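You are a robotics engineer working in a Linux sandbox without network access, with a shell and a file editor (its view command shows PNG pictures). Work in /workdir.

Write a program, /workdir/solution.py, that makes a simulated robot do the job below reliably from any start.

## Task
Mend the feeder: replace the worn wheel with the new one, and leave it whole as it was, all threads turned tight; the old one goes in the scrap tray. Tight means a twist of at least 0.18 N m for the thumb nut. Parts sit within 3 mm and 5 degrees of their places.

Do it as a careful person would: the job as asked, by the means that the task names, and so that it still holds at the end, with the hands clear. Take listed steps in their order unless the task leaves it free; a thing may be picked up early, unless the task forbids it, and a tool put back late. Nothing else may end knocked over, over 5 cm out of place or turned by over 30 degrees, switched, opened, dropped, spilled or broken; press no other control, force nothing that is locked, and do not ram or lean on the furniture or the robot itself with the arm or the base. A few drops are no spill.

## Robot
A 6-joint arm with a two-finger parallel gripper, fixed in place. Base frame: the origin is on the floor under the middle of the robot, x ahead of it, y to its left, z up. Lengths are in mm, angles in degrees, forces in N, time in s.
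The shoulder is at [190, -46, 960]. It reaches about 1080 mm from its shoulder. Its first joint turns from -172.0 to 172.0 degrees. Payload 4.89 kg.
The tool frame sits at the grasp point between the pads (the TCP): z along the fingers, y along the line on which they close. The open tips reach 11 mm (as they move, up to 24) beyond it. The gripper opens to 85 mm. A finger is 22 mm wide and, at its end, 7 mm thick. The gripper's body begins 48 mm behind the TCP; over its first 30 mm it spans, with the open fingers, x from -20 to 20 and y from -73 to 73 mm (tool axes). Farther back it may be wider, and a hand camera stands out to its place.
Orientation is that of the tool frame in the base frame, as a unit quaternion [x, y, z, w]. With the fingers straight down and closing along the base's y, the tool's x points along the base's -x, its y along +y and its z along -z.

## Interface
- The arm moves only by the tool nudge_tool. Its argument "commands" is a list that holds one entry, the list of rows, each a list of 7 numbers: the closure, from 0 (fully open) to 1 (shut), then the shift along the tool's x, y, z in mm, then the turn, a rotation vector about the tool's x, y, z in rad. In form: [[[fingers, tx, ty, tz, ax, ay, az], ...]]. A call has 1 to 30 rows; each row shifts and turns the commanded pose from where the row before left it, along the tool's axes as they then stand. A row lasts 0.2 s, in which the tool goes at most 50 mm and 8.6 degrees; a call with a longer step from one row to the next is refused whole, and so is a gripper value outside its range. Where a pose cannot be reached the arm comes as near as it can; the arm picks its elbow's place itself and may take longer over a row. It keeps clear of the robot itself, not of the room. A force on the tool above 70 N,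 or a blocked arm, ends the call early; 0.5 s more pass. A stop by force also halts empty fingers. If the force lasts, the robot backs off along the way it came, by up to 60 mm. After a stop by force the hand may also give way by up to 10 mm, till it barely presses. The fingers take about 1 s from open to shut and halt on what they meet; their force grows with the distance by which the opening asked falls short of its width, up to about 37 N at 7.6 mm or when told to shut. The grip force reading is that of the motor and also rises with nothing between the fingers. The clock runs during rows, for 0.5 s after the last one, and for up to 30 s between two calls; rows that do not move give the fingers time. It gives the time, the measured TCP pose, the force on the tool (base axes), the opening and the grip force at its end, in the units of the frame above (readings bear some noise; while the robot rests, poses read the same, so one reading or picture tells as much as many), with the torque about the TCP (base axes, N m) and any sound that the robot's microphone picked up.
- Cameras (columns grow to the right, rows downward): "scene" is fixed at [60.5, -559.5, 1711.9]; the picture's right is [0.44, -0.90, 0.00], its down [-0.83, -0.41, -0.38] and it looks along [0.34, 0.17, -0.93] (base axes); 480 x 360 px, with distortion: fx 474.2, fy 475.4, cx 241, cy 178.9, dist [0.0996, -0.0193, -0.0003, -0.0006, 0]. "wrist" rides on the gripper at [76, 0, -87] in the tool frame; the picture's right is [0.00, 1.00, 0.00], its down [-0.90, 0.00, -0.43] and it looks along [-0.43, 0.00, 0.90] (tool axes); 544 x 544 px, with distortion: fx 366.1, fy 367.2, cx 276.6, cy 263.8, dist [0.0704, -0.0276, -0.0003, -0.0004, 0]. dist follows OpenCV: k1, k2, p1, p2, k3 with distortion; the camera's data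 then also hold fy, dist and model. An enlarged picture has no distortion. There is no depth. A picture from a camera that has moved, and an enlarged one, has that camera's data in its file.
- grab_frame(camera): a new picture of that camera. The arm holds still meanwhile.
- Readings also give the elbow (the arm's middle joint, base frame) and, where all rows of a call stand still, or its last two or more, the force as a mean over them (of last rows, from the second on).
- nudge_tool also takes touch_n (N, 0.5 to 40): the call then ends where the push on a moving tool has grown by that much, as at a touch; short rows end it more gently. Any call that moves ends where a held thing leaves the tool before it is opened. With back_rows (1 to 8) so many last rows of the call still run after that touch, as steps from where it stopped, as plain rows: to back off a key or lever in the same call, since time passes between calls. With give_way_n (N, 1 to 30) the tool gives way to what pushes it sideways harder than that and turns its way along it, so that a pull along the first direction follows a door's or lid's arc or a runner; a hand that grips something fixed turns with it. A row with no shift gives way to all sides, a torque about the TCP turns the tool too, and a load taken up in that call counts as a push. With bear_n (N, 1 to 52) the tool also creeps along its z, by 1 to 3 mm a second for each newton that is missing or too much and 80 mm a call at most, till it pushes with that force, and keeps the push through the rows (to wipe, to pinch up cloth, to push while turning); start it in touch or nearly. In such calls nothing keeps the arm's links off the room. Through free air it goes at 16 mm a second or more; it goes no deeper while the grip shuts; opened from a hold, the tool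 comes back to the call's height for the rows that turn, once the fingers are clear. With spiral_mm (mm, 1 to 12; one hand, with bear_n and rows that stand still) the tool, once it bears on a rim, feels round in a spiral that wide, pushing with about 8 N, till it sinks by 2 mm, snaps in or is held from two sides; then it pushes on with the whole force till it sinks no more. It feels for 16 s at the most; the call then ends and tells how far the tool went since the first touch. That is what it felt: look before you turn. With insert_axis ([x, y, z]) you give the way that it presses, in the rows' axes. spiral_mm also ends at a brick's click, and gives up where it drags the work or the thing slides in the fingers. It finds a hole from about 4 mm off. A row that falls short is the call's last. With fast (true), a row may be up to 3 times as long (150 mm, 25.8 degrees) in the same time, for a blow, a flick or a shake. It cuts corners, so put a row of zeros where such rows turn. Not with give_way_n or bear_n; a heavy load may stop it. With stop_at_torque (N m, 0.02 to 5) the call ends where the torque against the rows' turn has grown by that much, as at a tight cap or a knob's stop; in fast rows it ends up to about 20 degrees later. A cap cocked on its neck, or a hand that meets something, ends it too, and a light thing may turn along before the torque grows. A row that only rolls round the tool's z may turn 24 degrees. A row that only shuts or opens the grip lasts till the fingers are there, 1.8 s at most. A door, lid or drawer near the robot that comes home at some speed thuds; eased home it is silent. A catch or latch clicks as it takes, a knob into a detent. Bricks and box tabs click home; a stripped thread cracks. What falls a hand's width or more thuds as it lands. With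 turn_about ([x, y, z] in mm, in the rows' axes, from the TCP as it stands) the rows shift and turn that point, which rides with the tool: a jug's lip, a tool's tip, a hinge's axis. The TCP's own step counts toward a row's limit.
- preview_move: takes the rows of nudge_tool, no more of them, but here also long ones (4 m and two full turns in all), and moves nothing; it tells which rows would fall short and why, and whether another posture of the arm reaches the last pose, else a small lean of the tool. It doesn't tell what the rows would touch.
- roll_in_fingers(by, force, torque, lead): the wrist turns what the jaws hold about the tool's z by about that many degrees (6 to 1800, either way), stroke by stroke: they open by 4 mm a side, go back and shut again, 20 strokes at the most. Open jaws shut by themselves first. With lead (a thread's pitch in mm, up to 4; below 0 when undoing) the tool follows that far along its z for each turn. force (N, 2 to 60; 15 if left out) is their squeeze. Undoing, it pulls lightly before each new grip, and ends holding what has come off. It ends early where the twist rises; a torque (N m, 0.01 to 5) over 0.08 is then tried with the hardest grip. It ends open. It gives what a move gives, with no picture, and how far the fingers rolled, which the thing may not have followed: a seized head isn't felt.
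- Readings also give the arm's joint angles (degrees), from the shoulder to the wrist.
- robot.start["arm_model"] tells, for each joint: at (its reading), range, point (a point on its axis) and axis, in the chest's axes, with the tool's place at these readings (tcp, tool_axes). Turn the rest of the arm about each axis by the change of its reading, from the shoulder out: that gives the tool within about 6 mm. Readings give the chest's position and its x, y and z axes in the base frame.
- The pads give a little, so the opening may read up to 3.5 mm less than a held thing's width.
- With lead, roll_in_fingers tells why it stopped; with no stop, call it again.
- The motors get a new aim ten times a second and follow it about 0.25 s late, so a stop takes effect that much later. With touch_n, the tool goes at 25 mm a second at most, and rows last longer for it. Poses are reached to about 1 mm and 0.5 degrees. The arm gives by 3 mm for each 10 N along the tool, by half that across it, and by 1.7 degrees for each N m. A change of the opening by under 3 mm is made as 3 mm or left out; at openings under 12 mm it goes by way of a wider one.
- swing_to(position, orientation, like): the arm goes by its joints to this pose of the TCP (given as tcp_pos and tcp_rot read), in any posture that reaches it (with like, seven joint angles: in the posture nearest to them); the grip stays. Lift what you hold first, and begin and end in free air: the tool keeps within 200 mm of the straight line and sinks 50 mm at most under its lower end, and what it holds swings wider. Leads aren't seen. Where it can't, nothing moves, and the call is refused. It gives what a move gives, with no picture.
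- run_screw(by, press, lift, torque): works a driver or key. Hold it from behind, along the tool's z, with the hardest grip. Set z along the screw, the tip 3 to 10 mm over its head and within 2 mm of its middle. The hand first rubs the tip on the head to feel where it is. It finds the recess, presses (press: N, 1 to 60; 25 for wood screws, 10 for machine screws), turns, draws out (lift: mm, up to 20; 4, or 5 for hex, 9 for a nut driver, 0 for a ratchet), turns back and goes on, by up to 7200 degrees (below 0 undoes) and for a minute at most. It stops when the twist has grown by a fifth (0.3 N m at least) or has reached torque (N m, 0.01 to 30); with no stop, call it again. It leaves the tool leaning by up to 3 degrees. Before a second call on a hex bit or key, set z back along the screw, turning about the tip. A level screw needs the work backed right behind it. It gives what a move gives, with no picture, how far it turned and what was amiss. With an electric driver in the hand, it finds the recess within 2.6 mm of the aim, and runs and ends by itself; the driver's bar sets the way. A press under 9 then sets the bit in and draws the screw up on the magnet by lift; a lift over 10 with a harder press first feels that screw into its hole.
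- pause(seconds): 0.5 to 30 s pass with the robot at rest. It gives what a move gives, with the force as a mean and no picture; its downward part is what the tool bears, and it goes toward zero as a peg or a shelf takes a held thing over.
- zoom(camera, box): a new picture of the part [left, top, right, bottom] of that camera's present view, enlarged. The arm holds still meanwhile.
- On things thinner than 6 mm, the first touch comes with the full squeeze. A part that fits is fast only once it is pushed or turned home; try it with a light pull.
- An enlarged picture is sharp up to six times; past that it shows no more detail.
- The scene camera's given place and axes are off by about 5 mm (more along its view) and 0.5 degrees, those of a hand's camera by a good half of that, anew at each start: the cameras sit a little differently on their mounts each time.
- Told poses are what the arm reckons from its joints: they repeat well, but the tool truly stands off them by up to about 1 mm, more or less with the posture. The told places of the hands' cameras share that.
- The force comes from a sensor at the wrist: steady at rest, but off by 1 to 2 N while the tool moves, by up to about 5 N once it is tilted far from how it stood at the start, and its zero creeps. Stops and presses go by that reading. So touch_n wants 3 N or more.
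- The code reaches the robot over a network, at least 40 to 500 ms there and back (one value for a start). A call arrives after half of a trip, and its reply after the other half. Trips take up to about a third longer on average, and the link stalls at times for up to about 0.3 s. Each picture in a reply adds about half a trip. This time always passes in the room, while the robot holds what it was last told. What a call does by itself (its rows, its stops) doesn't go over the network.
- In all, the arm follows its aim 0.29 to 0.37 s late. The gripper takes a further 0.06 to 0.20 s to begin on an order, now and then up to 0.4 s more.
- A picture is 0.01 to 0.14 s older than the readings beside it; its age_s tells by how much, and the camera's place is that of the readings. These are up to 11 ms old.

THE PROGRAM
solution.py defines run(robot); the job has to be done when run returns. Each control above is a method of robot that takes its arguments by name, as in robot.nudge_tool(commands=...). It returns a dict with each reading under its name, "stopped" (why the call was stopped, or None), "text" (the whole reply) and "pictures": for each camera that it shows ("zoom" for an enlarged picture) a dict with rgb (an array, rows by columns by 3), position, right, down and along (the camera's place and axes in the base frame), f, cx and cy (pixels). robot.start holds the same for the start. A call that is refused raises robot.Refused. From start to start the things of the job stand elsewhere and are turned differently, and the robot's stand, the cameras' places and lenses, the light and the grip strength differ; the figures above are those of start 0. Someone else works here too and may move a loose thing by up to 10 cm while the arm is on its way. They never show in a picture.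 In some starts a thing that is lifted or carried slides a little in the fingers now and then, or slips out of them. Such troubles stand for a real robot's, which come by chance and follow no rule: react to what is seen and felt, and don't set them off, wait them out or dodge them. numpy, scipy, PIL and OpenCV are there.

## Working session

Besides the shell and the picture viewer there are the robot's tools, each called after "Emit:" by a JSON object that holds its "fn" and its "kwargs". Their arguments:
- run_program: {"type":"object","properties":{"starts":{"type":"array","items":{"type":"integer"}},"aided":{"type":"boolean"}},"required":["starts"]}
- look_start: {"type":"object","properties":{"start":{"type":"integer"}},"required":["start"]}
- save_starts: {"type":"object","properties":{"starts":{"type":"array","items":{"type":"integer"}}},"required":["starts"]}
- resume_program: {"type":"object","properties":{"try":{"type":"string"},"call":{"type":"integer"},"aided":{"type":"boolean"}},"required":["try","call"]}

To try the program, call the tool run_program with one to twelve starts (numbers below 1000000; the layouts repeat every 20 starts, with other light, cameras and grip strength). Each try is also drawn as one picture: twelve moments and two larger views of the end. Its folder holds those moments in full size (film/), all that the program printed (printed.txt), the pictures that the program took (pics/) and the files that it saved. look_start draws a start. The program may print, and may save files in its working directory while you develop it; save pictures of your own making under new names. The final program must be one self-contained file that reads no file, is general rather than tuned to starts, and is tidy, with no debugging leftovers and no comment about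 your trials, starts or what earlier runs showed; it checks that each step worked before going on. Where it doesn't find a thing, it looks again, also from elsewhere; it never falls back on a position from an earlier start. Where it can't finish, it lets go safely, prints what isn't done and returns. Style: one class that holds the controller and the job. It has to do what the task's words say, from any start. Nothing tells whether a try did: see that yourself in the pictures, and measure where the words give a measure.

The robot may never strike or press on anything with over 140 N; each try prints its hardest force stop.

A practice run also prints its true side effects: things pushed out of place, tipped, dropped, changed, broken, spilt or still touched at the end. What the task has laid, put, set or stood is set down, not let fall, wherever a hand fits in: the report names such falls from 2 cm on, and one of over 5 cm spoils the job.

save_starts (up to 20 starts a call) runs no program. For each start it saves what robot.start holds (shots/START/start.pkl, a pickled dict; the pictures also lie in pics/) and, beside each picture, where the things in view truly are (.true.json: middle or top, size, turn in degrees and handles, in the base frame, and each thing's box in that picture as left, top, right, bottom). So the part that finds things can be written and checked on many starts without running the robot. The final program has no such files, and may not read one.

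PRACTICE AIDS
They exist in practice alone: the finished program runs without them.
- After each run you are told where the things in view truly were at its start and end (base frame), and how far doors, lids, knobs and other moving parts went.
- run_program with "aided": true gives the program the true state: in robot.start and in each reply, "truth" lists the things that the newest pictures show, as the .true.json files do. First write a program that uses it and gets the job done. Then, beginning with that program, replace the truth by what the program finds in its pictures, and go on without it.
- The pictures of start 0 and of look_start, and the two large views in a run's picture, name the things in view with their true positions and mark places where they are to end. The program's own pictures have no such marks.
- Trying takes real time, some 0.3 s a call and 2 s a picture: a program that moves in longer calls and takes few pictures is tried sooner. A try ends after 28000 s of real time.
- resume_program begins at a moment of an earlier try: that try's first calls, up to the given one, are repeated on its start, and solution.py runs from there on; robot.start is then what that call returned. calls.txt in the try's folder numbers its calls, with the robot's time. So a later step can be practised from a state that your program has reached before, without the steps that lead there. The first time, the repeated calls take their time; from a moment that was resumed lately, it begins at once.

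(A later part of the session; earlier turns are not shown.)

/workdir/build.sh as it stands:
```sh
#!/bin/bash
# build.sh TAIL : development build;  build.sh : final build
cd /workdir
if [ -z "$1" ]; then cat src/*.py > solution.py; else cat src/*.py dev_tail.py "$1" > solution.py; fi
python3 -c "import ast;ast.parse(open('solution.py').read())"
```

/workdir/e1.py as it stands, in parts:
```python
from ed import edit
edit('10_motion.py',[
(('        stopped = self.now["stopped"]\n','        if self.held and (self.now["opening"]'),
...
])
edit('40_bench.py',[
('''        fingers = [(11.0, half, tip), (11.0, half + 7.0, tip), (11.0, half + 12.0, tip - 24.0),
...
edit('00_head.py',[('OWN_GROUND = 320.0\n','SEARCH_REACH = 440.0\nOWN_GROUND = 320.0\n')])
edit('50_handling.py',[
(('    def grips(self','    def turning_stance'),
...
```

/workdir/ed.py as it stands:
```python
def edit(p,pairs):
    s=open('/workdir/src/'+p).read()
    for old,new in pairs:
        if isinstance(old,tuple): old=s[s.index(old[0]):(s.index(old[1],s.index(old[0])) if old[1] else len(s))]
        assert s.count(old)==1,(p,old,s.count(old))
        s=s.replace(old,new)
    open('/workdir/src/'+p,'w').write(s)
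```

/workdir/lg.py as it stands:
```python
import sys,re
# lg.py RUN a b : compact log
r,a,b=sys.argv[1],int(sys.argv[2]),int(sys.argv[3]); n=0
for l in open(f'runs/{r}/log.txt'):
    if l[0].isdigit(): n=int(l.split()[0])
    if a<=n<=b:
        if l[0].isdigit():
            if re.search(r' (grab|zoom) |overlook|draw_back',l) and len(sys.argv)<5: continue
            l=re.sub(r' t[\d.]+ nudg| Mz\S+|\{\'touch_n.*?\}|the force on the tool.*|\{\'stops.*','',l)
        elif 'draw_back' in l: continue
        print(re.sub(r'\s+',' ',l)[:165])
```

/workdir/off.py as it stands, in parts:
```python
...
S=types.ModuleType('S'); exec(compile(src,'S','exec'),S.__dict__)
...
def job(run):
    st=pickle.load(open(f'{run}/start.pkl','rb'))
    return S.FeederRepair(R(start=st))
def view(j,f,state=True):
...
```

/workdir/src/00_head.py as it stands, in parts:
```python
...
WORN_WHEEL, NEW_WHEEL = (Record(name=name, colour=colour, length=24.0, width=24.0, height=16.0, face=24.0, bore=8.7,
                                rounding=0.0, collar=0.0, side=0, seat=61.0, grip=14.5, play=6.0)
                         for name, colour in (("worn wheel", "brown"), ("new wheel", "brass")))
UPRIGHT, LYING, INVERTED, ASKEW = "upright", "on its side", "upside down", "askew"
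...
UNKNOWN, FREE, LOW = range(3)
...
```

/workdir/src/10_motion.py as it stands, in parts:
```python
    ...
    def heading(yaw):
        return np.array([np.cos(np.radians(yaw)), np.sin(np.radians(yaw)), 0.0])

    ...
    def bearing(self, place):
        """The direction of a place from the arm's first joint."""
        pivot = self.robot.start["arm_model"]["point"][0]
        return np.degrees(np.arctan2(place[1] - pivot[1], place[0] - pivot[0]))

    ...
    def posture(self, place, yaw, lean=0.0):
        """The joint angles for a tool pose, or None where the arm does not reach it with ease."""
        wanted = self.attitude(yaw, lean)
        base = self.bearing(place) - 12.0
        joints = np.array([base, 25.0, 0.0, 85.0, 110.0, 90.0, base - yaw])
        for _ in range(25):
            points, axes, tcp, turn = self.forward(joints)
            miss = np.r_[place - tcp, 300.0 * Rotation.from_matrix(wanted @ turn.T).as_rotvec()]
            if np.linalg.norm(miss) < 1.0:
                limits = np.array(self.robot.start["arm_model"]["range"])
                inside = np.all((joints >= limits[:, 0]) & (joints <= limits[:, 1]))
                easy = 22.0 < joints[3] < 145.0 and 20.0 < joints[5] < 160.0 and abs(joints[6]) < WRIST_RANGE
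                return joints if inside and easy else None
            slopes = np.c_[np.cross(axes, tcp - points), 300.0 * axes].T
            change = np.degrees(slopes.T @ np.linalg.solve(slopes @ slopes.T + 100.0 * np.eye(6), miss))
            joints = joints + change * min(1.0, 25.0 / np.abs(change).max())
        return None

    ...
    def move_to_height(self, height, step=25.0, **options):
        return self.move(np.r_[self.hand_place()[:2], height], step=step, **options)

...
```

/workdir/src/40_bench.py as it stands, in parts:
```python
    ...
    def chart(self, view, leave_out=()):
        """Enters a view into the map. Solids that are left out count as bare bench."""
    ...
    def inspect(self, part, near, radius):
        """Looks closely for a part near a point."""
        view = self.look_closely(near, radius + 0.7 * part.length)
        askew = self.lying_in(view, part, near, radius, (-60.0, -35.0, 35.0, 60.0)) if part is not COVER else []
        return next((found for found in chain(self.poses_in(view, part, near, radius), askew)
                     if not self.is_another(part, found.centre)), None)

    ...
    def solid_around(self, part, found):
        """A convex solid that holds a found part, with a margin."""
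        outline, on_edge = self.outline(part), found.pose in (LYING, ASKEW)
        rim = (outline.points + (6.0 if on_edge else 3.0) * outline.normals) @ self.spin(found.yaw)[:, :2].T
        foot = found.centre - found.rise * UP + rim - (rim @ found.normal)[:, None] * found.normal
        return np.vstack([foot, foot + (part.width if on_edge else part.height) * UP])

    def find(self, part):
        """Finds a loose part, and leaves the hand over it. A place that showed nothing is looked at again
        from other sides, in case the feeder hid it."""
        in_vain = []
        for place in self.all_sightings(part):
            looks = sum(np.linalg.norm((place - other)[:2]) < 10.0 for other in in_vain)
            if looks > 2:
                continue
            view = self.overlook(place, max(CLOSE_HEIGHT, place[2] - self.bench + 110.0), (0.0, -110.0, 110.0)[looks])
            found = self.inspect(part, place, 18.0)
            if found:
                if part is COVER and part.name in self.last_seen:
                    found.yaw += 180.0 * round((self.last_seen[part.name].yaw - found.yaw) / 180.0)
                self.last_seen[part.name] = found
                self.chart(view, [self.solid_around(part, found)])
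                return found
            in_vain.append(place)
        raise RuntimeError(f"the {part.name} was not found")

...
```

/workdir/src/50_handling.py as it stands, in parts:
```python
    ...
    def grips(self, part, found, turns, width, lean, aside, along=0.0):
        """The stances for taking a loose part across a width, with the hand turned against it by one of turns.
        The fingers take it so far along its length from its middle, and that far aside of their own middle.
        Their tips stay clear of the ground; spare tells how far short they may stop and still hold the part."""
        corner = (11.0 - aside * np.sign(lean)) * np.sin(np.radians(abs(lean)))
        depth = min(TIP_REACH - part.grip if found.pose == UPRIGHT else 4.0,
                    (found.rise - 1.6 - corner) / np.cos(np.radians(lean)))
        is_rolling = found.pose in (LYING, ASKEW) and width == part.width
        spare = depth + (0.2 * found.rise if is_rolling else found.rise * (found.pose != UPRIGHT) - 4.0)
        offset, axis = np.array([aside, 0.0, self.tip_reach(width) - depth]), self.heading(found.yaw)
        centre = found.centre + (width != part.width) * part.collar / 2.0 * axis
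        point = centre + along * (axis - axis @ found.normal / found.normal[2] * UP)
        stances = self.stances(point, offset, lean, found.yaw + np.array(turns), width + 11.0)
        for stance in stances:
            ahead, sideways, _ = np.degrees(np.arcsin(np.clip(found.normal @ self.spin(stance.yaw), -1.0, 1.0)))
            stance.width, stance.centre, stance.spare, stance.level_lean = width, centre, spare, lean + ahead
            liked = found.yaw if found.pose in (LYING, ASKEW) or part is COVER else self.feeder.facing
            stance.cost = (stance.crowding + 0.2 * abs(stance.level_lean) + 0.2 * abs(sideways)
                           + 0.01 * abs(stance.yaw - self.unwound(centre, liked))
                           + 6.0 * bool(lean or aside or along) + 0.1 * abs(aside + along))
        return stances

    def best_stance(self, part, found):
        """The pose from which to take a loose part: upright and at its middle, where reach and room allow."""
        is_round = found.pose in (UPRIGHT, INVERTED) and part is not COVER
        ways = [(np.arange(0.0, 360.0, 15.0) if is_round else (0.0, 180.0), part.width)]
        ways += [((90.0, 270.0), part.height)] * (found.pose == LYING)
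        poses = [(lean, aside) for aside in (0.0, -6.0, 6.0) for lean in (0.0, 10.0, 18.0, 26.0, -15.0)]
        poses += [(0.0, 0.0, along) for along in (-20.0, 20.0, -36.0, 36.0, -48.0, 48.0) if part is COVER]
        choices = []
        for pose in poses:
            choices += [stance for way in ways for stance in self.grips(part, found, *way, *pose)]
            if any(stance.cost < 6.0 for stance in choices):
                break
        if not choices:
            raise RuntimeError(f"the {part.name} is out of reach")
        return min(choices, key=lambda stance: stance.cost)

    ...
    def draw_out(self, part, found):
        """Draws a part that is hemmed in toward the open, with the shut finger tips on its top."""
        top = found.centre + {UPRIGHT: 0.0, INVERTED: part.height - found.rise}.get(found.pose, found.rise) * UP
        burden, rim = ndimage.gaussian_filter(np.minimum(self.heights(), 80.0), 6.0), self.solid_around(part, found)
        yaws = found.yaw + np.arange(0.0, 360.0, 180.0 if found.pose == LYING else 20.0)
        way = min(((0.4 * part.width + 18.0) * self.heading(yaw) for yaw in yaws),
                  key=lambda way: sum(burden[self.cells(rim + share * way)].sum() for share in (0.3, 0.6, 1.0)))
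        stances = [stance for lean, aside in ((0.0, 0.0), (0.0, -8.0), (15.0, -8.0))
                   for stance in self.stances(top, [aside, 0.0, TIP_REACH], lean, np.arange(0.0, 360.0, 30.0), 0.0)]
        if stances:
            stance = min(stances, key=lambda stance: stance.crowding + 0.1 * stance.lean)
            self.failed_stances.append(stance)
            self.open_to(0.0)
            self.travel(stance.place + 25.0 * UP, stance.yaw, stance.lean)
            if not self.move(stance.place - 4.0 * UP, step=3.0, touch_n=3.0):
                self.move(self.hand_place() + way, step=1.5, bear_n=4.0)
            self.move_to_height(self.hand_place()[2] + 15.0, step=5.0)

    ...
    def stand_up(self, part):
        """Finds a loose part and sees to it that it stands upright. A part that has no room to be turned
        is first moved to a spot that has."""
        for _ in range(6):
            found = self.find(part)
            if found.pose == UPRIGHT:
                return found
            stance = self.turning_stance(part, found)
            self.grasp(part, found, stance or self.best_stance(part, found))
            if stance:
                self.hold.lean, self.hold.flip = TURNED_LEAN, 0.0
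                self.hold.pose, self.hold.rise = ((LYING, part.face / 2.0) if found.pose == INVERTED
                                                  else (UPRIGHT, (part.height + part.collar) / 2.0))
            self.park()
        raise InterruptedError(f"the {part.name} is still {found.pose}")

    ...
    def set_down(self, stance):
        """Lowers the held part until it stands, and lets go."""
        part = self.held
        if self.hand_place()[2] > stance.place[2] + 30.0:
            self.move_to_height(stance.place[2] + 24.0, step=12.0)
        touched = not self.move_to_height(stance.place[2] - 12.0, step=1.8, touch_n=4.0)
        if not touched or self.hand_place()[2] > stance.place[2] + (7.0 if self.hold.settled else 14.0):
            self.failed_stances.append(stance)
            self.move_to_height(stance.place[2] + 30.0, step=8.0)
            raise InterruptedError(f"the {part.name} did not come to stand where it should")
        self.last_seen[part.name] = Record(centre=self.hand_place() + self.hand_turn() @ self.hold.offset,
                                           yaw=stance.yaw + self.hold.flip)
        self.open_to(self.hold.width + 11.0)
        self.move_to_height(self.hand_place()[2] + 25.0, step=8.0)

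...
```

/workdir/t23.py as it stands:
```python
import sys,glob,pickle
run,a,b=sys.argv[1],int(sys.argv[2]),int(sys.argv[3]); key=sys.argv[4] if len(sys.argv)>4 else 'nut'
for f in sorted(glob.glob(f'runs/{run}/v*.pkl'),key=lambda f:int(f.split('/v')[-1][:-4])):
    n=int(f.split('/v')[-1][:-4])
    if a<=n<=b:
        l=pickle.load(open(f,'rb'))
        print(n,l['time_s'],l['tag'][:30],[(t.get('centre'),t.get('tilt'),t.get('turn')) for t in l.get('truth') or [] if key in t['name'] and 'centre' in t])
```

```bash
cd /workdir; grep -n "draw_back" runs/022_start109/log.txt | grep "#" | cut -d: -f1 | tr '\n' ' '; echo; grep -B3 -A0 "# draw_back" runs/022_start109/log.txt | cut -c1-175 | head -24; for k in 103 105; do echo; grep -B9 "# draw_back" runs/022_start$k/log.txt | head -10 | cut -c1-190; done
```

```text
164 169 174 179 184 189 194 272 322 620 
178 t315.2 grab look<park<put_aside p[334.5, -520.4, 789.0] j7=15.0 F[-0.7, -0.7, -0.9] Mz0.0 o40.0/34   
179 t317.5 nudg move_to_height<set_down<park<put_aside p[334.9, -519.7, 779.8] j7=14.9 F[-0.8, -0.7, 0.4] Mz0.01 o40.0/34 {'touch_n': 4.0} stopped in row 8: the force on the t
180 t318.7 nudg move_to_height<set_down<park<put_aside p[335.1, -520.3, 793.8] j7=15.0 F[-0.6, 0.5, -0.7] Mz0.0 o40.0/34   
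   # draw_back 
--
183 t321.5 grab look<park<put_aside p[334.6, -519.3, 788.7] j7=45.0 F[-0.8, 0.4, -0.8] Mz0.0 o40.0/34   
184 t323.7 nudg move_to_height<set_down<park<put_aside p[334.6, -519.4, 780.0] j7=45.0 F[-0.8, -0.2, -0.1] Mz0.01 o40.0/34 {'touch_n': 4.0} stopped in row 8: the force on the 
185 t324.9 nudg move_to_height<set_down<park<put_aside p[334.3, -519.5, 794.1] j7=45.0 F[-0.5, 0.1, -0.7] Mz0.0 o40.0/34   
   # draw_back 
--
188 t328.6 grab look<park<put_aside p[334.6, -519.2, 787.8] j7=-15.4 F[-1.1, 0.0, -0.5] Mz-0.01 o40.0/34   
189 t330.8 nudg move_to_height<set_down<park<put_aside p[334.6, -519.5, 779.9] j7=-15.4 F[-0.6, -0.4, 0.1] Mz0.01 o40.0/34 {'touch_n': 4.0} stopped in row 8: the force on the 
190 t332.0 nudg move_to_height<set_down<park<put_aside p[334.8, -518.9, 794.2] j7=-15.3 F[-0.5, 0.1, -1.6] Mz-0.01 o40.0/34   
   # draw_back 
--
193 t334.8 grab look<park<put_aside p[334.3, -520.2, 788.2] j7=-45.1 F[-0.6, -0.1, -0.9] Mz0.0 o40.0/34   
194 t337.0 nudg move_to_height<set_down<park<put_aside p[334.4, -520.3, 780.1] j7=-45.1 F[-0.7, 0.0, 0.5] Mz0.01 o40.0/34 {'touch_n': 4.0} stopped in row 7: the force on the t
195 t338.1 nudg move_to_height<set_down<park<put_aside p[334.4, -520.2, 793.5] j7=-45.1 F[-0.2, 0.0, -1.3] Mz0.0 o40.0/34   
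   # draw_back 
--
198 t341.0 grab look<park<put_aside p[334.4, -520.5, 788.0] j7=-75.5 F[-0.7, 0.0, -0.2] Mz0.0 o40.0/34   
199 t343.2 nudg move_to_height<set_down<park<put_aside p[334.3, -520.1, 779.9] j7=-75.5 F[-0.3, -0.3, 0.4] Mz0.0 o40.0/34 {'touch_n': 4.0} stopped in row 8: the force on the t
200 t344.3 nudg move_to_height<set_down<park<put_aside p[334.5, -520.0, 794.3] j7=-75.5 F[-0.4, 0.3, -1.0] Mz0.0 o40.0/34   
   # draw_back 

444 t793.2 nudg open_to<grasp<pick_up<refit p[669.8, 444.7, 929.0] j7=-10.2 F[-0.3, -0.4, -0.1] Mz-0.02 o36.1/0   
445 t796.6 nudg cross_to<travel<grasp<pick_up p[670.6, 445.6, 904.7] j7=-94.4 F[-0.1, -0.2, 0.0] Mz-0.02 o36.1/0   
446 t801.8 nudg cross_to<travel<grasp<pick_up p[670.8, 444.4, 795.5] j7=-94.3 F[0.1, 0.4, 0.3] Mz0.0 o36.1/0 {'touch_n': 6.0}  
448 t802.8 zoom look_closely<grasp<pick_up<refit p[670.7, 444.4, 795.5] j7=-94.3 F[0.1, 0.2, 0.5] Mz0.0 o36.1/0   
449 t804.3 nudg centre_on<reach_down<grasp<pick_up p[670.5, 445.6, 795.5] j7=-94.2 F[0.0, 0.1, 0.3] Mz-0.01 o36.1/0   
450 t806.8 nudg reach_down<grasp<pick_up<refit p[670.1, 444.7, 765.2] j7=-94.2 F[-0.1, -0.2, 0.4] Mz0.0 o36.1/0 {'touch_n': 5.0}  
451 t808.4 nudg open_to<squeeze<grasp<pick_up p[670.1, 444.6, 765.3] j7=-94.2 F[-0.2, 0.0, 0.3] Mz-0.01 o0.0/29   
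452 t809.8 nudg open_to<draw_back p[670.1, 444.6, 765.3] j7=-94.2 F[-0.3, -0.2, 0.1] Mz0.0 o28.1/0   
453 t813.1 nudg move_to_height<draw_back p[669.6, 444.8, 905.0] j7=-94.2 F[0.1, -0.1, -1.0] Mz-0.02 o28.1/0   
   # draw_back 

   # best_stance 'left thumb nut', [ 545.93, -550.15,  765.95], 0, 0.0, 0.0
341 t669.6 nudg open_to<grasp<pick_up<refit p[545.4, -549.9, 930.3] j7=-10.5 F[0.2, 0.1, -0.8] Mz0.01 o37.1/0   
342 t672.0 nudg cross_to<travel<grasp<pick_up p[546.2, -550.7, 903.6] j7=-59.5 F[0.6, 0.1, -0.7] Mz0.01 o37.1/0   
343 t677.5 nudg cross_to<travel<grasp<pick_up p[546.2, -550.8, 796.4] j7=-59.3 F[0.1, -0.2, -0.4] Mz0.02 o37.1/0 {'touch_n': 6.0}  
345 t678.7 zoom look_closely<grasp<pick_up<refit p[546.1, -550.7, 796.6] j7=-59.3 F[0.2, 0.0, -0.5] Mz0.02 o37.1/0   
346 t682.0 nudg reach_down<grasp<pick_up<refit p[545.8, -550.0, 765.1] j7=-59.3 F[0.5, 0.0, -0.6] Mz0.02 o37.1/0 {'touch_n': 5.0}  
347 t683.8 nudg open_to<squeeze<grasp<pick_up p[545.8, -549.9, 765.1] j7=-59.4 F[-0.1, 0.1, -0.8] Mz0.03 o0.0/32   
348 t685.4 nudg open_to<draw_back p[545.8, -549.9, 765.1] j7=-59.4 F[0.2, 0.0, -0.8] Mz0.02 o28.1/0   
349 t688.8 nudg move_to_height<draw_back p[545.9, -549.7, 905.0] j7=-59.3 F[0.2, -0.3, -1.7] Mz0.02 o28.1/0   
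   # draw_back 
```

```bash
cd /workdir; python3 lg.py 022_start109 345 400 | cut -c1-170 | grep -v "sightings" | grep -n -B14 -A3 "spiral" | head -50; grep -n "slipped\|did not go" runs/022_start109/printed.txt
```

```text
8:Trying again: the new wheel slipped out of the fingers.
9:Trying again: the new wheel did not go on.
```

```bash
cd /workdir; cat > t31.py <<'EOF'
from off import *
j=job('runs/022_start108')
print(j.robot.start['arm_model']['point'][0], j.robot.start['arm_model']['range'])
b=-70
for z in (770,830,905,930):
  for lean,ty in ((0,0),(18,0),(26,0),(35,0),(40,0),(45,0),(-35,150),(-45,150),(-54,150),(-35,-170),(-45,-170),(-54,-170),(-65,-170)):
    r=800
    piv=np.r_[j.robot.start['arm_model']['point'][0][:2],0]
    ok=[r for r in range(700,1200,10) if j.posture(piv+r*j.heading(b)+[0,0,z],b+ty,lean) is not None]
    print((lean,ty),ok and ok[-1],end='; ')
  print(z)
print(np.linalg.norm(np.array([490,-940])-piv[:2]))
EOF
python3 t31.py
```

```text
[60.0, 0.0, 0.0] [[-170.0, 170.0], [-95.0, 112.0], [0.0, 0.0], [2.0, 164.0], [-66.0, 273.0], [-170.0, 170.0], [-175.0, 175.0]]
(0, 0) 910; (18, 0) 980; (26, 0) 1000; (35, 0) 1030; (40, 0) 1040; (45, 0) 1050; (-35, 150) 1010; (-45, 150) 1020; (-54, 150) 1030; (-35, -170) 1030; (-45, -170) 1040; (-54, -170) 850; (-65, -170) []; 770
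(0, 0) 900; (18, 0) 970; (26, 0) 1000; (35, 0) 1030; (40, 0) 1040; (45, 0) 1050; (-35, 150) 1010; (-45, 150) 1030; (-54, 150) 1030; (-35, -170) 1030; (-45, -170) 1040; (-54, -170) 850; (-65, -170) []; 830
(0, 0) 890; (18, 0) 960; (26, 0) 990; (35, 0) 1020; (40, 0) 1040; (45, 0) 1050; (-35, 150) 1000; (-45, 150) 1020; (-54, 150) 1040; (-35, -170) 1020; (-45, -170) 1040; (-54, -170) 850; (-65, -170) []; 905
(0, 0) 880; (18, 0) 960; (26, 0) 990; (35, 0) 1020; (40, 0) 1040; (45, 0) 1050; (-35, 150) 1000; (-45, 150) 1020; (-54, 150) 1030; (-35, -170) 1020; (-45, -170) 1040; (-54, -170) 850; (-65, -170) []; 930
1033.682736626669
```

```bash
cd /workdir; sed -n '262,325p' runs/022_start109/log.txt | grep -v "grab\|sightings" | sed -E 's/ t[0-9.]+ nudg//; s/Mz[^ ]+//; s/the force on the tool.*//' | cut -c1-175 | tail -48
```

```text
292 cross_to<travel<put_on<refit p[385.7, -593.6, 860.1] j7=-82.6 F[0.1, 0.2, -0.9]  o0.0/29  stopped in row 7: the held thing left the tool; the commande 
293 open_to<draw_back p[385.8, -593.7, 860.2] j7=-82.6 F[-0.4, 0.0, -1.0]  o28.0/0   
294 move_to_height<draw_back p[385.9, -593.6, 904.8] j7=-82.6 F[-0.1, -0.3, -0.8]  o28.0/0   
   # draw_back 
298 cross_to<travel<overlook<find p[375.4, -538.2, 929.7] j7=-12.1 F[-0.9, -0.1, -0.7]  o28.0/0   
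302 t491.3 zoom look_closely<inspect<find<stand_up p[375.3, -538.3, 929.5] j7=-12.1 F[-0.9, -0.1, -0.4]  o28.0/0   
   # inspect 'new wheel', [ 375.74, -537.57,  760.5 ], [ 0.88, -0.23, -4.5 ], 'upright', 0, 0
   # best_stance 'new wheel', [ 376.62, -537.79,  770.  ], 15, 0.0, 5.0
303 open_to<grasp<pick_up<refit p[376.1, -537.5, 929.3] j7=-12.5 F[-0.8, -0.4, 0.2]  o34.9/0   
304 cross_to<travel<grasp<pick_up p[376.1, -538.1, 905.1] j7=-87.1 F[-0.7, -0.1, -0.3]  o34.9/0   
305 cross_to<travel<grasp<pick_up p[377.2, -537.7, 800.7] j7=-86.9 F[-1.0, -0.4, 0.5]  o34.9/0 {'touch_n': 6.0}  
307 t502.4 zoom look_closely<grasp<pick_up<refit p[377.2, -537.7, 800.7] j7=-86.9 F[-0.5, -0.4, 0.1]  o34.9/0   
308 reach_down<grasp<pick_up<refit p[377.0, -537.7, 769.1] j7=-86.9 F[-0.7, 0.0, -0.1]  o34.9/0 {'touch_n': 5.0}  
309 open_to<squeeze<grasp<pick_up p[377.0, -537.6, 769.2] j7=-86.9 F[-0.6, -0.4, 0.1]  o22.8/35   
   # note_hold 'new wheel', [-0.06, -0.  , 13.2 ], -0.0
310 move_to_height<grasp<pick_up<refit p[376.3, -538.0, 791.9] j7=-87.0 F[-0.6, -0.5, -0.9]  o22.8/34   
   # grasp 'new wheel', 'upright', [ 376.62, -537.79,  770.  ], 15, 0.0, 5.0
312 t508.8 zoom look_closely<check_hold<pick_up<refit p[376.6, -537.8, 791.4] j7=-86.9 F[-0.7, -0.3, -1.8]  o22.8/35   
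   # check_hold 'new wheel', 0.56, [ 0.32,  0.16, 12.92], -0.16
313 move_to_height<cross_to<travel<put_on p[376.6, -537.9, 801.8] j7=-86.9 F[-0.4, 0.0, -1.5]  o22.8/35   
314 cross_to<travel<put_on<refit p[404.8, -679.7, 879.4] j7=-73.4 F[-0.5, -0.2, -0.7]  o22.8/35   
315 cross_to<travel<put_on<refit p[404.7, -680.6, 876.9] j7=-73.3 F[-0.7, -0.6, -0.8]  o22.8/35 {'touch_n': 6.0}  
317 t515.2 zoom look_closely<check_hold<put_on<refit p[404.7, -680.6, 877.1] j7=-73.3 F[-0.6, -0.5, -0.4]  o22.8/35   
   # check_hold 'new wheel', 0.1, [ 0.36,  0.15, 12.87], -0.02
318 centre_on<put_on<refit p[405.5, -680.5, 876.7] j7=-73.3 F[-1.2, -0.5, -0.9]  o22.8/35   
319 centre_on<put_on<refit p[405.3, -680.5, 876.7] j7=-73.1 F[-0.8, -0.9, -1.1]  o22.8/34   
320 centre_on<put_on<refit p[405.4, -680.5, 876.7] j7=-73.1 F[-1.0, -0.5, -1.1]  o22.8/35   
321 centre_on<put_on<refit p[404.8, -679.8, 877.6] j7=-73.2 F[-0.8, -1.0, -0.6]  o22.8/35   
322 move_to_height<put_on<refit p[405.4, -679.8, 833.5] j7=-73.1 F[-0.8, 0.3, 1.4]  o22.8/35 {'touch_n': 5.0}  
323 move_to_height<put_on<refit p[405.4, -679.8, 833.5] j7=-73.1 F[0.0, -0.4, 0.5]  o22.8/35 {'touch_n': 5.0} stopped in row 4: 
324 put_on<refit p[405.5, -680.8, 833.4] j7=-73.2 F[-0.3, -0.7, 0.3]  o22.8/35 {'bear_n': 8.0, 'spiral_mm': 3.0} stopped in row 5: it sank and bears again, or is held from t {
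325 move_to_height<put_on<refit p[405.5, -680.7, 833.4] j7=-73.2 F[-0.6, -1.1, 0.5]  o22.8/35 {'touch_n': 5.0} stopped in row 4: 
326 put_on<refit p[404.9, -679.9, 832.8] j7=-73.3 F[-1.1, -0.5, 0.2]  o22.8/35 {'bear_n': 8.0, 'spiral_mm': 3.0} stopped in row 5: it sank and bears again, or is held from t {
327 move_to_height<put_on<refit p[405.0, -680.0, 832.9] j7=-73.2 F[-0.4, -1.0, -0.8]  o22.8/35 {'touch_n': 5.0} stopped in row 4: 
328 put_on<refit p[405.6, -680.7, 832.9] j7=-73.1 F[-0.3, -0.9, -0.2]  o22.8/35 {'bear_n': 8.0, 'spiral_mm': 3.0} stopped in row 5: it sank and bears again, or is held from t 
329 move_to_height<put_on<refit p[405.6, -680.7, 832.9] j7=-73.1 F[-0.3, -0.7, -0.9]  o22.8/34 {'touch_n': 5.0} stopped in row 4: 
330 put_on<refit p[405.0, -679.7, 832.8] j7=-73.2 F[0.8, -1.2, -0.4]  o22.8/35 {'bear_n': 8.0, 'spiral_mm': 3.0} stopped in row 5: it sank and bears again, or is held from t {
331 move_to_height<put_on<refit p[405.2, -679.8, 876.8] j7=-73.2 F[-1.0, -0.4, -1.3]  o22.8/35   
332 move_to_height<cross_to<travel<park p[404.8, -679.8, 878.8] j7=-73.2 F[-0.6, -0.3, -1.3]  o22.8/35   
333 cross_to<travel<park<put_on p[405.3, -549.6, 793.8] j7=-86.9 F[-0.5, -0.6, -0.8]  o22.8/34   
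336 move_to_height<set_down<park<put_on p[405.3, -549.6, 771.7] j7=-86.9 F[-1.1, -0.3, 0.0]  o22.8/34 {'touch_n': 4.0} stopped in row 16: 
337 open_to<set_down<park<put_on p[405.4, -549.6, 771.7] j7=-86.8 F[-0.5, -0.7, 0.3]  o34.0/0   
338 move_to_height<set_down<park<put_on p[405.4, -549.4, 796.2] j7=-86.8 F[-0.3, -0.3, -1.2]  o34.0/0   
339 move_to_height<cross_to<travel<overlook p[405.1, -550.3, 905.4] j7=-86.8 F[-0.3, -0.4, -0.3]  o34.0/0   
340 cross_to<travel<overlook<park p[404.6, -550.0, 930.2] j7=-11.8 F[-0.5, -0.2, -0.3]  o34.0/0   
343 open_to<draw_back p[404.8, -550.3, 930.1] j7=-11.9 F[-0.5, 0.2, -0.4]  o39.2/0   
344 move_to_height<draw_back p[404.9, -550.3, 930.1] j7=-11.9 F[-0.4, -0.5, -0.9]  o39.2/0   
   # draw_back 
```

```bash
cd /workdir; for k in 100 101 102 103 104 105 106 107 109; do echo "== $k $(grep -m1 '# measure_feeder' runs/022_start$k/log.txt | cut -c20-60)"; python3 - <<EOF
import re
L=open('runs/022_start$k/log.txt').read().split('\n'); last=''
for i,l in enumerate(L):
    if '# check_hold' in l: last=re.sub(r'\s+',' ',l)[13:]
    if 'open_to<put_on' in l:
        n=0; k=i-1
        while 'centre_on' not in L[k] and '#' not in L[k]: n+=1; k-=1
        if 'nut' not in last: print('  ',last,'| rows',n,re.search(r'p\[.*?\]',L[i-1]).group(0),re.search(r'F\[.*?\]',L[i-1]).group(0),'stopped' in L[i-1])
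EOF
done; python3 t23.py 022_start109 280 360 new | cut -c1-100 | head -12
```

```text
== 100  [ 454.92, -530.23,  853.9 ], 270.03, [-0
    'new wheel', 0.04, [ 0.18, 0.17, 13.75], 0.14 | rows 2 p[455.2, -529.9, 830.7] F[0.6, 0.0, 0.4] True
    'spacer bush', 0.07, [-0.4 , 0.15, 13.4 ], -0.22 | rows 3 p[454.6, -529.9, 843.3] F[0.0, 0.4, 4.8] False
    'cover', 0.06, [-0.13, 0.02, 15.31], 0.12 | rows 1 p[454.9, -529.8, 854.0] F[0.2, 0.8, 0.7] True
== 101  [579.55, 354.86, 852.8 ], -0.05, [ 0.77,
    'new wheel', 0.17, [-0.07, 0.19, 14.17], -0.12 | rows 2 p[579.6, 354.8, 830.3] F[0.5, 0.0, 0.8] True
    'spacer bush', 0.04, [-0.21, 0.17, 14.06], 0.09 | rows 1 p[579.8, 355.2, 843.1] F[0.8, -0.5, 0.5] True
    'cover', 0.37, [ 0.29, 0.04, 16.64], -0.11 | rows 1 p[580.0, 355.2, 854.2] F[0.6, -0.3, 1.1] True
== 102  [ 405.02, -579.68,  853.4 ], 270.23, [ 0
    'new wheel', 0.03, [ 0.86, -0.09, 12.99], 0.42 | rows 2 p[406.1, -579.9, 829.7] F[0.7, 0.2, -0.3] True
    'spacer bush', 0.06, [ 0.09, -0.11, 13.82], -0.22 | rows 1 p[405.7, -580.0, 843.2] F[0.4, 0.9, 0.4] True
    'cover', 0.31, [ 0.17, -0.23, 15.85], -0.3 | rows 1 p[405.3, -580.0, 854.1] F[0.3, 0.5, -0.1] True
== 103  [629.5 , 354.81, 853.3 ], 359.56, [0.9, 
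    'new wheel', 0.03, [ 0.14, 0.02, 13.99], 0.05 | rows 2 p[629.6, 354.9, 830.8] F[0.0, -0.3, 0.3] True
    'spacer bush', 0.1, [ 0.31, 0.02, 13.34], -0.16 | rows 3 p[629.0, 355.4, 842.8] F[0.3, -0.5, 0.7] True
    'cover', 0.19, [ 0.45, -0.12, 16.04], 0.35 | rows 1 p[629.9, 354.9, 854.2] F[-2.1, -0.9, 5.3] False
== 104  [630.01, 354.25, 854.  ], 359.81, [-0.03
    'new wheel', 0.1, [-0.09, 0.06, 13.3 ], 0.22 | rows 2 p[630.3, 354.5, 830.9] F[0.3, -0.9, 1.5] True
    'spacer bush', 0.04, [-0.21, 0.06, 13.9 ], -0.37 | rows 3 p[630.3, 355.3, 843.9] F[1.3, 0.0, 1.2] True
    'cover', 0.26, [-0.51, -0.04, 16.15], 0.28 | rows 1 p[629.8, 355.1, 855.2] F[0.6, -0.2, 2.1] True
== 105  [ 455.22, -629.81,  853.6 ], 270.11, [ 1
    'new wheel', 0.06, [ 0.99, 0.04, 13.89], 0.02 | rows 2 p[456.2, -629.4, 830.7] F[0.3, -0.5, -0.3] True
    'spacer bush', 0.22, [ 0.54, 0.05, 13.19], -0.13 | rows 1 p[455.6, -629.4, 843.1] F[0.5, -1.1, -0.1] True
    'cover', 0.44, [-0.47, -0.05, 16.18], -0.31 | rows 1 p[455.3, -628.9, 854.7] F[0.5, -0.2, -0.6] True
== 106  [629.51, 355.99, 853.6 ], -0.07, [-2.28,
    'new wheel', 0.12, [ 0.14, 0.06, 13.62], -0.02 | rows 2 p[629.4, 356.4, 830.4] F[-0.8, 0.8, 0.4] True
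    'spacer bush', 0.12, [ 0.06, 0.11, 13.55], -0.27 | rows 1 p[629.1, 356.0, 843.2] F[-0.7, 1.1, 1.3] True
    'cover', 0.39, [ 0.13, -0.01, 16.6 ], -0.1 | rows 1 p[629.4, 356.2, 855.0] F[-1.0, 0.8, 0.9] True
== 107  [ 455.1 , -729.87,  853.9 ], 270.07, [-2
    'new wheel', 0.05, [ 0.46, 0.15, 13.29], -0.04 | rows 2 p[455.4, -730.5, 830.7] F[-0.1, -0.5, 0.9] True
    'spacer bush', 0.11, [ 0.75, 0.15, 13.81], -0.14 | rows 1 p[456.2, -730.1, 844.1] F[0.2, -0.2, 0.9] True
    'cover', 0.26, [ 0.13, 0.05, 15.64], 0.26 | rows 1 p[455.3, -729.9, 854.7] F[-0.5, 0.3, 3.7] False
== 109  [ 404.69, -680.13,  854.  ], 269.87, [ 1
    'new wheel', 0.08, [-0.07, 0.15, 13.12], 0.09 | rows 2 p[404.5, -680.5, 830.6] F[-0.6, -0.4, -0.5] True
    'spacer bush', 0.12, [-0.37, 0.15, 13.38], -0.45 | rows 1 p[404.8, -680.2, 843.3] F[-0.4, -0.3, -0.1] True
    'cover', 0.13, [-0.23, -0.04, 15.67], 0.2 | rows 1 p[405.2, -679.4, 854.8] F[-1.2, -0.7, 3.2] False
280 458.1 look_closely<inspect<find<stan [([370.0, -525.0, 748.0], 0, None)]
285 469.4 look_closely<grasp<pick_up<ref [([370.0, -525.0, 748.0], 0, None)]
290 475.7 look_closely<check_hold<pick_u [([370.0, -525.0, 770.0], 0, None)]
297 486.2 look<overlook<all_sightings<fi [([377.0, -538.0, 748.0], 0, None)]
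300 490.2 look<overlook<find<stand_up [([377.0, -538.0, 748.0], 0, None)]
302 491.3 look_closely<inspect<find<stan [([377.0, -538.0, 748.0], 0, None)]
307 502.4 look_closely<grasp<pick_up<ref [([377.0, -538.0, 748.0], 0, None)]
312 508.8 look_closely<check_hold<pick_u [([376.0, -538.0, 770.0], 0, None)]
317 515.2 look_closely<check_hold<put_on [([404.0, -680.0, 856.0], 0, None)]
335 562.0 look<park<put_on<refit [([405.0, -549.0, 770.0], 1, None)]
342 574.0 look<overlook<park<put_on [([405.0, -549.0, 748.0], 0, None)]
347 578.7 look<overlook<all_sightings<fi [([405.0, -549.0, 748.0], 0, None)]
```

```bash
cd /workdir; cat > e2.py <<'EOF'
from ed import edit
edit('40_bench.py',[
('''                self.last_seen[part.name] = found
                self.chart(view, [self.solid_around(part, found)])
''','''                self.last_seen[part.name], found.view = found, view
'''),
])
edit('50_handling.py',[
('''                           + 6.0 * bool(lean or aside or along) + 0.1 * abs(aside + along))
''','''                           + 6.0 * bool(lean or along or abs(aside) > 3.0) + 0.1 * abs(aside + along)
                           + 3.0 * max(-spare, 0.0))
'''),
('''        """The pose from which to take a loose part: upright and at its middle, where reach and room allow."""
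''','''        """The pose from which to take a loose part: upright and at its middle, where reach and room allow.
        The new wheel is taken a little off its middle, which will keep the fingers off the filament."""
'''),
('''        poses = [(lean, aside) for aside in (0.0, -6.0, 6.0) for lean in (0.0, 10.0, 18.0, 26.0, -15.0)]
''','''        poses = [(lean, aside) for aside in (-1.5 if part is NEW_WHEEL else 0.0, -6.0, 6.0)
                 for lean in (0.0, 10.0, 18.0, 26.0, 35.0, 42.0, -15.0, -35.0)]
'''),
('''            found = self.find(part)
            if found.pose == UPRIGHT:
''','''            found = self.find(part)
            self.chart(found.view, [self.solid_around(part, found)])
            if found.pose == UPRIGHT:
'''),
('''        """Lowers the held part until it stands, and lets go."""
''','''        """Lowers the held part until it stands, and lets go. A spot where it does not is struck off the map."""
'''),
('''            self.failed_stances.append(stance)
            self.move_to_height(stance.place[2] + 30.0, step=8.0)
''','''            self.failed_stances.append(stance)
            distance = np.linalg.norm((self.map.points - stance.point)[..., :2], axis=2)
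            self.map.ground[distance < 0.4 * part.length] = LOW
            self.map.heights = {}
            self.move_to_height(stance.place[2] + 30.0, step=8.0)
'''),
])
edit('10_motion.py',[('easy = 22.0 < joints[3]','easy = 18.0 < joints[3]')])
EOF
python3 e2.py; cat > t32.py <<'EOF'
from off import *
import time
r='runs/022_start108'; j=job(r); v=view(j,f'{r}/v264.pkl'); part=S.NEW_WHEEL
zz=view(j,f'{r}/v266.pkl',False); j.look_closely=lambda *a: zz
f=j.inspect(part,np.array([488.9,-939.4,755.8]),18.); j.chart(v,[j.solid_around(part,f)])
t=time.time(); st=j.best_stance(part,f); print(st,time.time()-t)
for d in (10,20,30,40):
    f.centre=f.centre+10*j.heading(j.bearing(f.centre)); j.chart(v,[j.solid_around(part,f)]); j.map.ground[:]=S.FREE; j.map.heights={}
    try: st=j.best_stance(part,f); print(d,st.lean,st.yaw,st.crowding)
    except Exception as e: print(d,e)
EOF
python3 t32.py; ./build.sh d_full.py && echo built
```

```text
namespace(point=array([ 490.49, -939.7 ,  755.8 ]), place=array([ 480.51, -934.18,  766.22]), yaw=np.float64(-28.98196257922916), lean=42.0, crowding=np.float64(0.0), width=24.0, centre=array([ 490.49, -939.7 ,  755.8 ]), spare=np.float64(4.1220607526088155), level_lean=np.float64(41.99941871449966), cost=np.float64(14.836924879310507)) 3.7599074840545654
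10 42.0 -43.98196257922916 0.0
20 42.0 -43.98196257922916 0.0
30 42.0 -58.981962579229176 159.0
40 the new wheel is out of reach
built
```

Emit:
{"fn": "run_program", "kwargs": {"starts": [108,110,111,112,113,114,115,116,117,118,119], "aided": true}}

```text
start 108: the program ran to its end; ended at 986 s after 567 calls; force stops 0; side effects: none; picture: runs/023_start108/film.png
truly, at the start (base frame, mm): new wheel middle [504.0, -861.0, 748.0], turned 145.0 degrees; spacer bush middle [405.0, -680.0, 824.0], turned -90.0 degrees; feeder cover middle [405.0, -680.0, 835.0], turned -90.0 degrees; thumb nut middle [405.0, -638.0, 846.0], turned -90.0 degrees; thumb nut middle [405.0, -722.0, 846.0], turned -90.0 degrees; worn wheel middle [405.0, -680.0, 809.0], turned -90.0 degrees; scrap tray top [484.0, -584.0, 744.0], turned 104.0 degrees
truly, at the end (base frame, mm): feeder cover middle [405.0, -679.0, 835.0], turned -91.0 degrees; thumb nut middle [405.0, -638.0, 846.0], turned 55.0 degrees; thumb nut middle [405.0, -722.0, 846.0], turned -85.0 degrees; worn wheel middle [484.0, -585.0, 752.0], turned -69.0 degrees; scrap tray top [484.0, -584.0, 744.0], turned 104.0 degrees; scrap tray middle [484.0, -584.0, 752.0], turned 104.0 degrees
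Trying again: the new wheel needed a better grip.
The left thumb nut is drawn up with 0.27 N m.
The right thumb nut is drawn up with 0.25 N m.
The feeder is mended.

start 110: the program ran to its end; ended at 1038 s after 570 calls; force stops 0; side effects: none; picture: runs/023_start110/film.png
truly, at the start (base frame, mm): new wheel middle [515.0, -849.0, 748.0], turned -38.0 degrees; spacer bush middle [505.0, -580.0, 824.0], turned -90.0 degrees; feeder cover middle [505.0, -580.0, 835.0], turned -90.0 degrees; thumb nut middle [505.0, -538.0, 846.0], turned -90.0 degrees; thumb nut middle [505.0, -622.0, 846.0], turned -90.0 degrees; worn wheel middle [505.0, -580.0, 809.0], turned -90.0 degrees; scrap tray top [381.0, -599.0, 744.0], turned 19.0 degrees
truly, at the end (base frame, mm): feeder cover middle [505.0, -580.0, 835.0], turned -90.0 degrees; thumb nut middle [505.0, -538.0, 846.0], turned -145.0 degrees; thumb nut middle [505.0, -622.0, 846.0], turned -101.0 degrees; worn wheel middle [382.0, -599.0, 752.0], turned -70.0 degrees; scrap tray top [381.0, -599.0, 744.0], turned 19.0 degrees; scrap tray middle [381.0, -599.0, 752.0], turned 19.0 degrees; feeder leaflet middle [764.0, -573.0, 873.0], turned -79.0 degrees
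Trying again: the new wheel needed a better grip.
Trying again: the left thumb nut slipped out of the fingers.
The left thumb nut is drawn up with 0.28 N m.
The right thumb nut is drawn up with 0.32 N m.
The feeder is mended.

start 111: the program ran to its end; ended at 877 s after 538 calls; force stops 0; side effects: none; picture: runs/023_start111/film.png
truly, at the start (base frame, mm): spacer bush middle [505.0, -580.0, 824.0], turned -90.0 degrees; feeder cover middle [505.0, -580.0, 835.0], turned -90.0 degrees; thumb nut middle [505.0, -538.0, 846.0], turned -90.0 degrees; thumb nut middle [505.0, -622.0, 846.0], turned -90.0 degrees; worn wheel middle [505.0, -580.0, 809.0], turned -90.0 degrees; scrap tray top [453.0, -434.0, 744.0], turned -171.0 degrees; scrap tray middle [453.0, -434.0, 752.0], turned -171.0 degrees
truly, at the end (base frame, mm): new wheel middle [505.0, -580.0, 809.0], turned 175.0 degrees; feeder cover middle [505.0, -580.0, 835.0], turned -90.0 degrees; thumb nut middle [505.0, -538.0, 846.0], turned -151.0 degrees; thumb nut middle [505.0, -622.0, 846.0], turned -114.0 degrees; worn wheel middle [453.0, -434.0, 752.0], turned -108.0 degrees; scrap tray top [453.0, -434.0, 744.0], turned -171.0 degrees; scrap tray middle [453.0, -434.0, 752.0], turned -171.0 degrees; feeder leaflet middle [739.0, -573.0, 873.0], turned -94.0 degrees
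The left thumb nut is drawn up with 0.25 N m.
The right thumb nut is drawn up with 0.25 N m.
The feeder is mended.

start 112: the program ran to its end; ended at 1060 s after 549 calls; force stops 0; side effects: none; picture: runs/023_start112/film.png
truly, at the start (base frame, mm): new wheel middle [849.0, 425.0, 748.0], turned 139.0 degrees; feeder cover middle [730.0, 355.0, 835.0], turned 0.0 degrees; thumb nut middle [688.0, 355.0, 846.0], turned 0.0 degrees; thumb nut middle [772.0, 355.0, 846.0], turned 0.0 degrees; scrap tray top [520.0, 307.0, 744.0], turned -10.0 degrees; scrap tray middle [520.0, 307.0, 752.0], turned -10.0 degrees
truly, at the end (base frame, mm): feeder cover middle [730.0, 355.0, 835.0], turned 0.0 degrees; thumb nut middle [688.0, 355.0, 846.0], turned -59.0 degrees; thumb nut middle [772.0, 355.0, 846.0], turned 76.0 degrees; scrap tray middle [520.0, 307.0, 752.0], turned -10.0 degrees; feeder leaflet middle [800.0, 605.0, 873.0], turned -1.0 degrees
Trying again: the cover slipped out of the fingers.
The left thumb nut is drawn up with 0.25 N m.
The right thumb nut is drawn up with 0.31 N m.
The feeder is mended.

start 113: the program ran to its end; ended at 1042 s after 593 calls; force stops 0; side effects: none; picture: runs/023_start113/film.png
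truly, at the start (base frame, mm): new wheel middle [371.0, -488.0, 748.0], turned -65.0 degrees; feeder cover middle [455.0, -580.0, 835.0], turned -90.0 degrees; thumb nut middle [455.0, -538.0, 846.0], turned -90.0 degrees; thumb nut middle [455.0, -622.0, 846.0], turned -90.0 degrees; scrap tray top [463.0, -389.0, 744.0], turned -82.0 degrees; scrap tray middle [463.0, -389.0, 752.0], turned -82.0 degrees
truly, at the end (base frame, mm): feeder cover middle [455.0, -580.0, 835.0], turned -90.0 degrees; thumb nut middle [455.0, -538.0, 846.0], turned -147.0 degrees; thumb nut middle [455.0, -622.0, 846.0], turned -91.0 degrees; worn wheel middle [463.0, -389.0, 752.0], turned -104.0 degrees; scrap tray top [463.0, -389.0, 744.0], turned -82.0 degrees; scrap tray middle [463.0, -389.0, 752.0], turned -82.0 degrees; feeder leaflet middle [697.0, -598.0, 873.0], turned -82.0 degrees
The left thumb nut is drawn up with 0.26 N m.
Trying again: the fingers did not close on the right thumb nut.
Trying again: the right thumb nut needed a better grip.
The right thumb nut is drawn up with 0.31 N m.
The feeder is mended.

start 114: the program ran to its end; ended at 942 s after 538 calls; force stops 0; side effects: none; picture: runs/023_start114/film.png
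truly, at the start (base frame, mm): new wheel middle [358.0, -642.0, 748.0], turned 51.0 degrees; spacer bush middle [455.0, -630.0, 824.0], turned -90.0 degrees; feeder cover middle [455.0, -630.0, 835.0], turned -90.0 degrees; thumb nut middle [455.0, -588.0, 846.0], turned -90.0 degrees; thumb nut middle [455.0, -672.0, 846.0], turned -90.0 degrees; worn wheel middle [455.0, -630.0, 809.0], turned -90.0 degrees; scrap tray top [432.0, -401.0, 744.0], turned -112.0 degrees; scrap tray middle [432.0, -401.0, 752.0], turned -112.0 degrees; feeder leaflet middle [657.0, -629.0, 873.0], turned -84.0 degrees; yellow plug middle [333.0, -173.0, 747.0], turned -180.0 degrees
truly, at the end (base frame, mm): new wheel middle [455.0, -629.0, 809.0], turned 47.0 degrees; spacer bush middle [455.0, -630.0, 824.0], turned -73.0 degrees; feeder cover middle [455.0, -629.0, 835.0], turned -90.0 degrees; thumb nut middle [455.0, -588.0, 846.0], turned 179.0 degrees; thumb nut middle [455.0, -672.0, 846.0], turned -119.0 degrees; worn wheel middle [433.0, -401.0, 752.0], turned -107.0 degrees; feeder leaflet middle [657.0, -629.0, 873.0], turned -84.0 degrees; scrap tray middle [432.0, -401.0, 752.0], turned -112.0 degrees
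The left thumb nut is drawn up with 0.32 N m.
The right thumb nut is drawn up with 0.29 N m.
The feeder is mended.

start 115: the program ran to its end; ended at 1022 s after 538 calls; force stops 0; side effects: none; picture: runs/023_start115/film.png
truly, at the start (base frame, mm): new wheel middle [312.0, -587.0, 748.0], turned -49.0 degrees; spacer bush middle [455.0, -580.0, 824.0], turned -90.0 degrees; feeder cover middle [455.0, -580.0, 835.0], turned -90.0 degrees; thumb nut middle [455.0, -538.0, 846.0], turned -90.0 degrees; thumb nut middle [455.0, -622.0, 846.0], turned -90.0 degrees; worn wheel middle [455.0, -580.0, 809.0], turned -90.0 degrees; scrap tray top [526.0, -366.0, 744.0], turned -87.0 degrees
truly, at the end (base frame, mm): new wheel middle [455.0, -580.0, 809.0], turned -48.0 degrees; spacer bush middle [455.0, -579.0, 824.0], turned -82.0 degrees; feeder cover middle [455.0, -581.0, 835.0], turned -90.0 degrees; thumb nut middle [455.0, -538.0, 846.0], turned -108.0 degrees; thumb nut middle [455.0, -622.0, 846.0], turned -158.0 degrees; worn wheel middle [526.0, -366.0, 752.0], turned -98.0 degrees; scrap tray top [526.0, -366.0, 744.0], turned -87.0 degrees; scrap tray middle [526.0, -366.0, 752.0], turned -87.0 degrees
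The left thumb nut is drawn up with 0.34 N m.
The right thumb nut is drawn up with 0.26 N m.
The feeder is mended.

start 116: the program ran to its end; ended at 868 s after 522 calls; force stops 0; side effects: none; picture: runs/023_start116/film.png
truly, at the start (base frame, mm): new wheel middle [624.0, -697.0, 748.0], turned 102.0 degrees; feeder cover middle [505.0, -580.0, 835.0], turned -90.0 degrees; thumb nut middle [505.0, -538.0, 846.0], turned -90.0 degrees; thumb nut middle [505.0, -622.0, 846.0], turned -90.0 degrees; scrap tray top [376.0, -667.0, 744.0], turned -137.0 degrees; blue plug middle [445.0, -54.0, 746.0], turned -180.0 degrees; yellow plug middle [383.0, -123.0, 747.0], turned -180.0 degrees
truly, at the end (base frame, mm): feeder cover middle [506.0, -579.0, 835.0], turned -90.0 degrees; thumb nut middle [505.0, -538.0, 846.0], turned -138.0 degrees; thumb nut middle [505.0, -622.0, 846.0], turned -95.0 degrees; worn wheel middle [376.0, -668.0, 752.0], turned -79.0 degrees; scrap tray top [376.0, -667.0, 744.0], turned -137.0 degrees; scrap tray middle [376.0, -667.0, 752.0], turned -137.0 degrees; feeder leaflet middle [803.0, -627.0, 873.0], turned -79.0 degrees
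The left thumb nut is drawn up with 0.31 N m.
The right thumb nut is drawn up with 0.40 N m.
The feeder is mended.

start 117: the program ran to its end; ended at 948 s after 564 calls; force stops 0; side effects: none; picture: runs/023_start117/film.png
truly, at the start (base frame, mm): new wheel middle [459.0, -825.0, 748.0], turned 40.0 degrees; feeder cover middle [505.0, -630.0, 835.0], turned -90.0 degrees; thumb nut middle [505.0, -588.0, 846.0], turned -90.0 degrees; thumb nut middle [505.0, -672.0, 846.0], turned -90.0 degrees; scrap tray top [468.0, -494.0, 744.0], turned -171.0 degrees; yellow plug middle [383.0, -173.0, 747.0], turned -180.0 degrees; blue plug middle [445.0, -104.0, 746.0], turned -180.0 degrees; scrap tray middle [468.0, -494.0, 752.0], turned -171.0 degrees
truly, at the end (base frame, mm): feeder cover middle [505.0, -630.0, 835.0], turned -90.0 degrees; thumb nut middle [505.0, -588.0, 846.0], turned -112.0 degrees; thumb nut middle [505.0, -672.0, 846.0], turned -177.0 degrees; worn wheel middle [468.0, -495.0, 752.0], turned -110.0 degrees; scrap tray top [468.0, -494.0, 744.0], turned -171.0 degrees; scrap tray middle [468.0, -494.0, 752.0], turned -171.0 degrees; feeder leaflet middle [729.0, -567.0, 873.0], turned -78.0 degrees
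Trying again: the new wheel needed a better grip.
Trying again: the fingers did not close on the spacer bush.
The left thumb nut is drawn up with 0.29 N m.
The right thumb nut is drawn up with 0.33 N m.
The feeder is mended.

start 118: the program ran to its end; ended at 950 s after 512 calls; force stops 0; side effects: none; picture: runs/023_start118/film.png
truly, at the start (base frame, mm): new wheel middle [537.0, 475.0, 748.0], turned 137.0 degrees; feeder cover middle [580.0, 355.0, 835.0], turned 0.0 degrees; thumb nut middle [538.0, 355.0, 846.0], turned 0.0 degrees; thumb nut middle [622.0, 355.0, 846.0], turned 0.0 degrees; worn wheel middle [580.0, 355.0, 809.0], turned 0.0 degrees; scrap tray top [343.0, 307.0, 744.0], turned -28.0 degrees; scrap tray middle [343.0, 307.0, 752.0], turned -28.0 degrees
truly, at the end (base frame, mm): new wheel middle [580.0, 355.0, 809.0], turned 140.0 degrees; feeder cover middle [580.0, 355.0, 835.0], turned 0.0 degrees; thumb nut middle [538.0, 355.0, 846.0], turned -15.0 degrees; thumb nut middle [622.0, 355.0, 846.0], turned -52.0 degrees; worn wheel middle [344.0, 306.0, 752.0], turned -12.0 degrees; scrap tray top [344.0, 307.0, 744.0], turned -28.0 degrees; scrap tray middle [344.0, 307.0, 752.0], turned -28.0 degrees
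The left thumb nut is drawn up with 0.26 N m.
The right thumb nut is drawn up with 0.31 N m.
The feeder is mended.

start 119: the program ran to its end; ended at 1147 s after 634 calls; force stops 0; side effects: none; picture: runs/023_start119/film.png
truly, at the start (base frame, mm): new wheel middle [796.0, 182.0, 748.0], turned -42.0 degrees; feeder cover middle [580.0, 355.0, 835.0], turned 0.0 degrees; thumb nut middle [538.0, 355.0, 846.0], turned 0.0 degrees; thumb nut middle [622.0, 355.0, 846.0], turned 0.0 degrees; worn wheel middle [580.0, 355.0, 809.0], turned 0.0 degrees; scrap tray top [433.0, 455.0, 744.0], turned -100.0 degrees; scrap tray middle [433.0, 455.0, 752.0], turned -100.0 degrees
truly, at the end (base frame, mm): new wheel middle [580.0, 355.0, 809.0], turned -31.0 degrees; feeder cover middle [580.0, 355.0, 835.0], turned 0.0 degrees; thumb nut middle [538.0, 355.0, 846.0], turned 12.0 degrees; thumb nut middle [622.0, 355.0, 846.0], turned -104.0 degrees; worn wheel middle [433.0, 456.0, 752.0], turned -10.0 degrees; scrap tray top [433.0, 455.0, 744.0], turned -100.0 degrees; scrap tray middle [433.0, 455.0, 752.0], turned -100.0 degrees
The left thumb nut is drawn up with 0.32 N m.
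Trying again: the right thumb nut needed a better grip.
The right thumb nut is drawn up with 0.26 N m.
The feeder is mended.
```

```bash
cd /workdir; cp -r src src_023; du -sh runs; df -h . | tail -1; ./build.sh d_toss.py && echo built
```

```text
12G	runs
/dev/vda        252G   14G   69G  17% /
built
```

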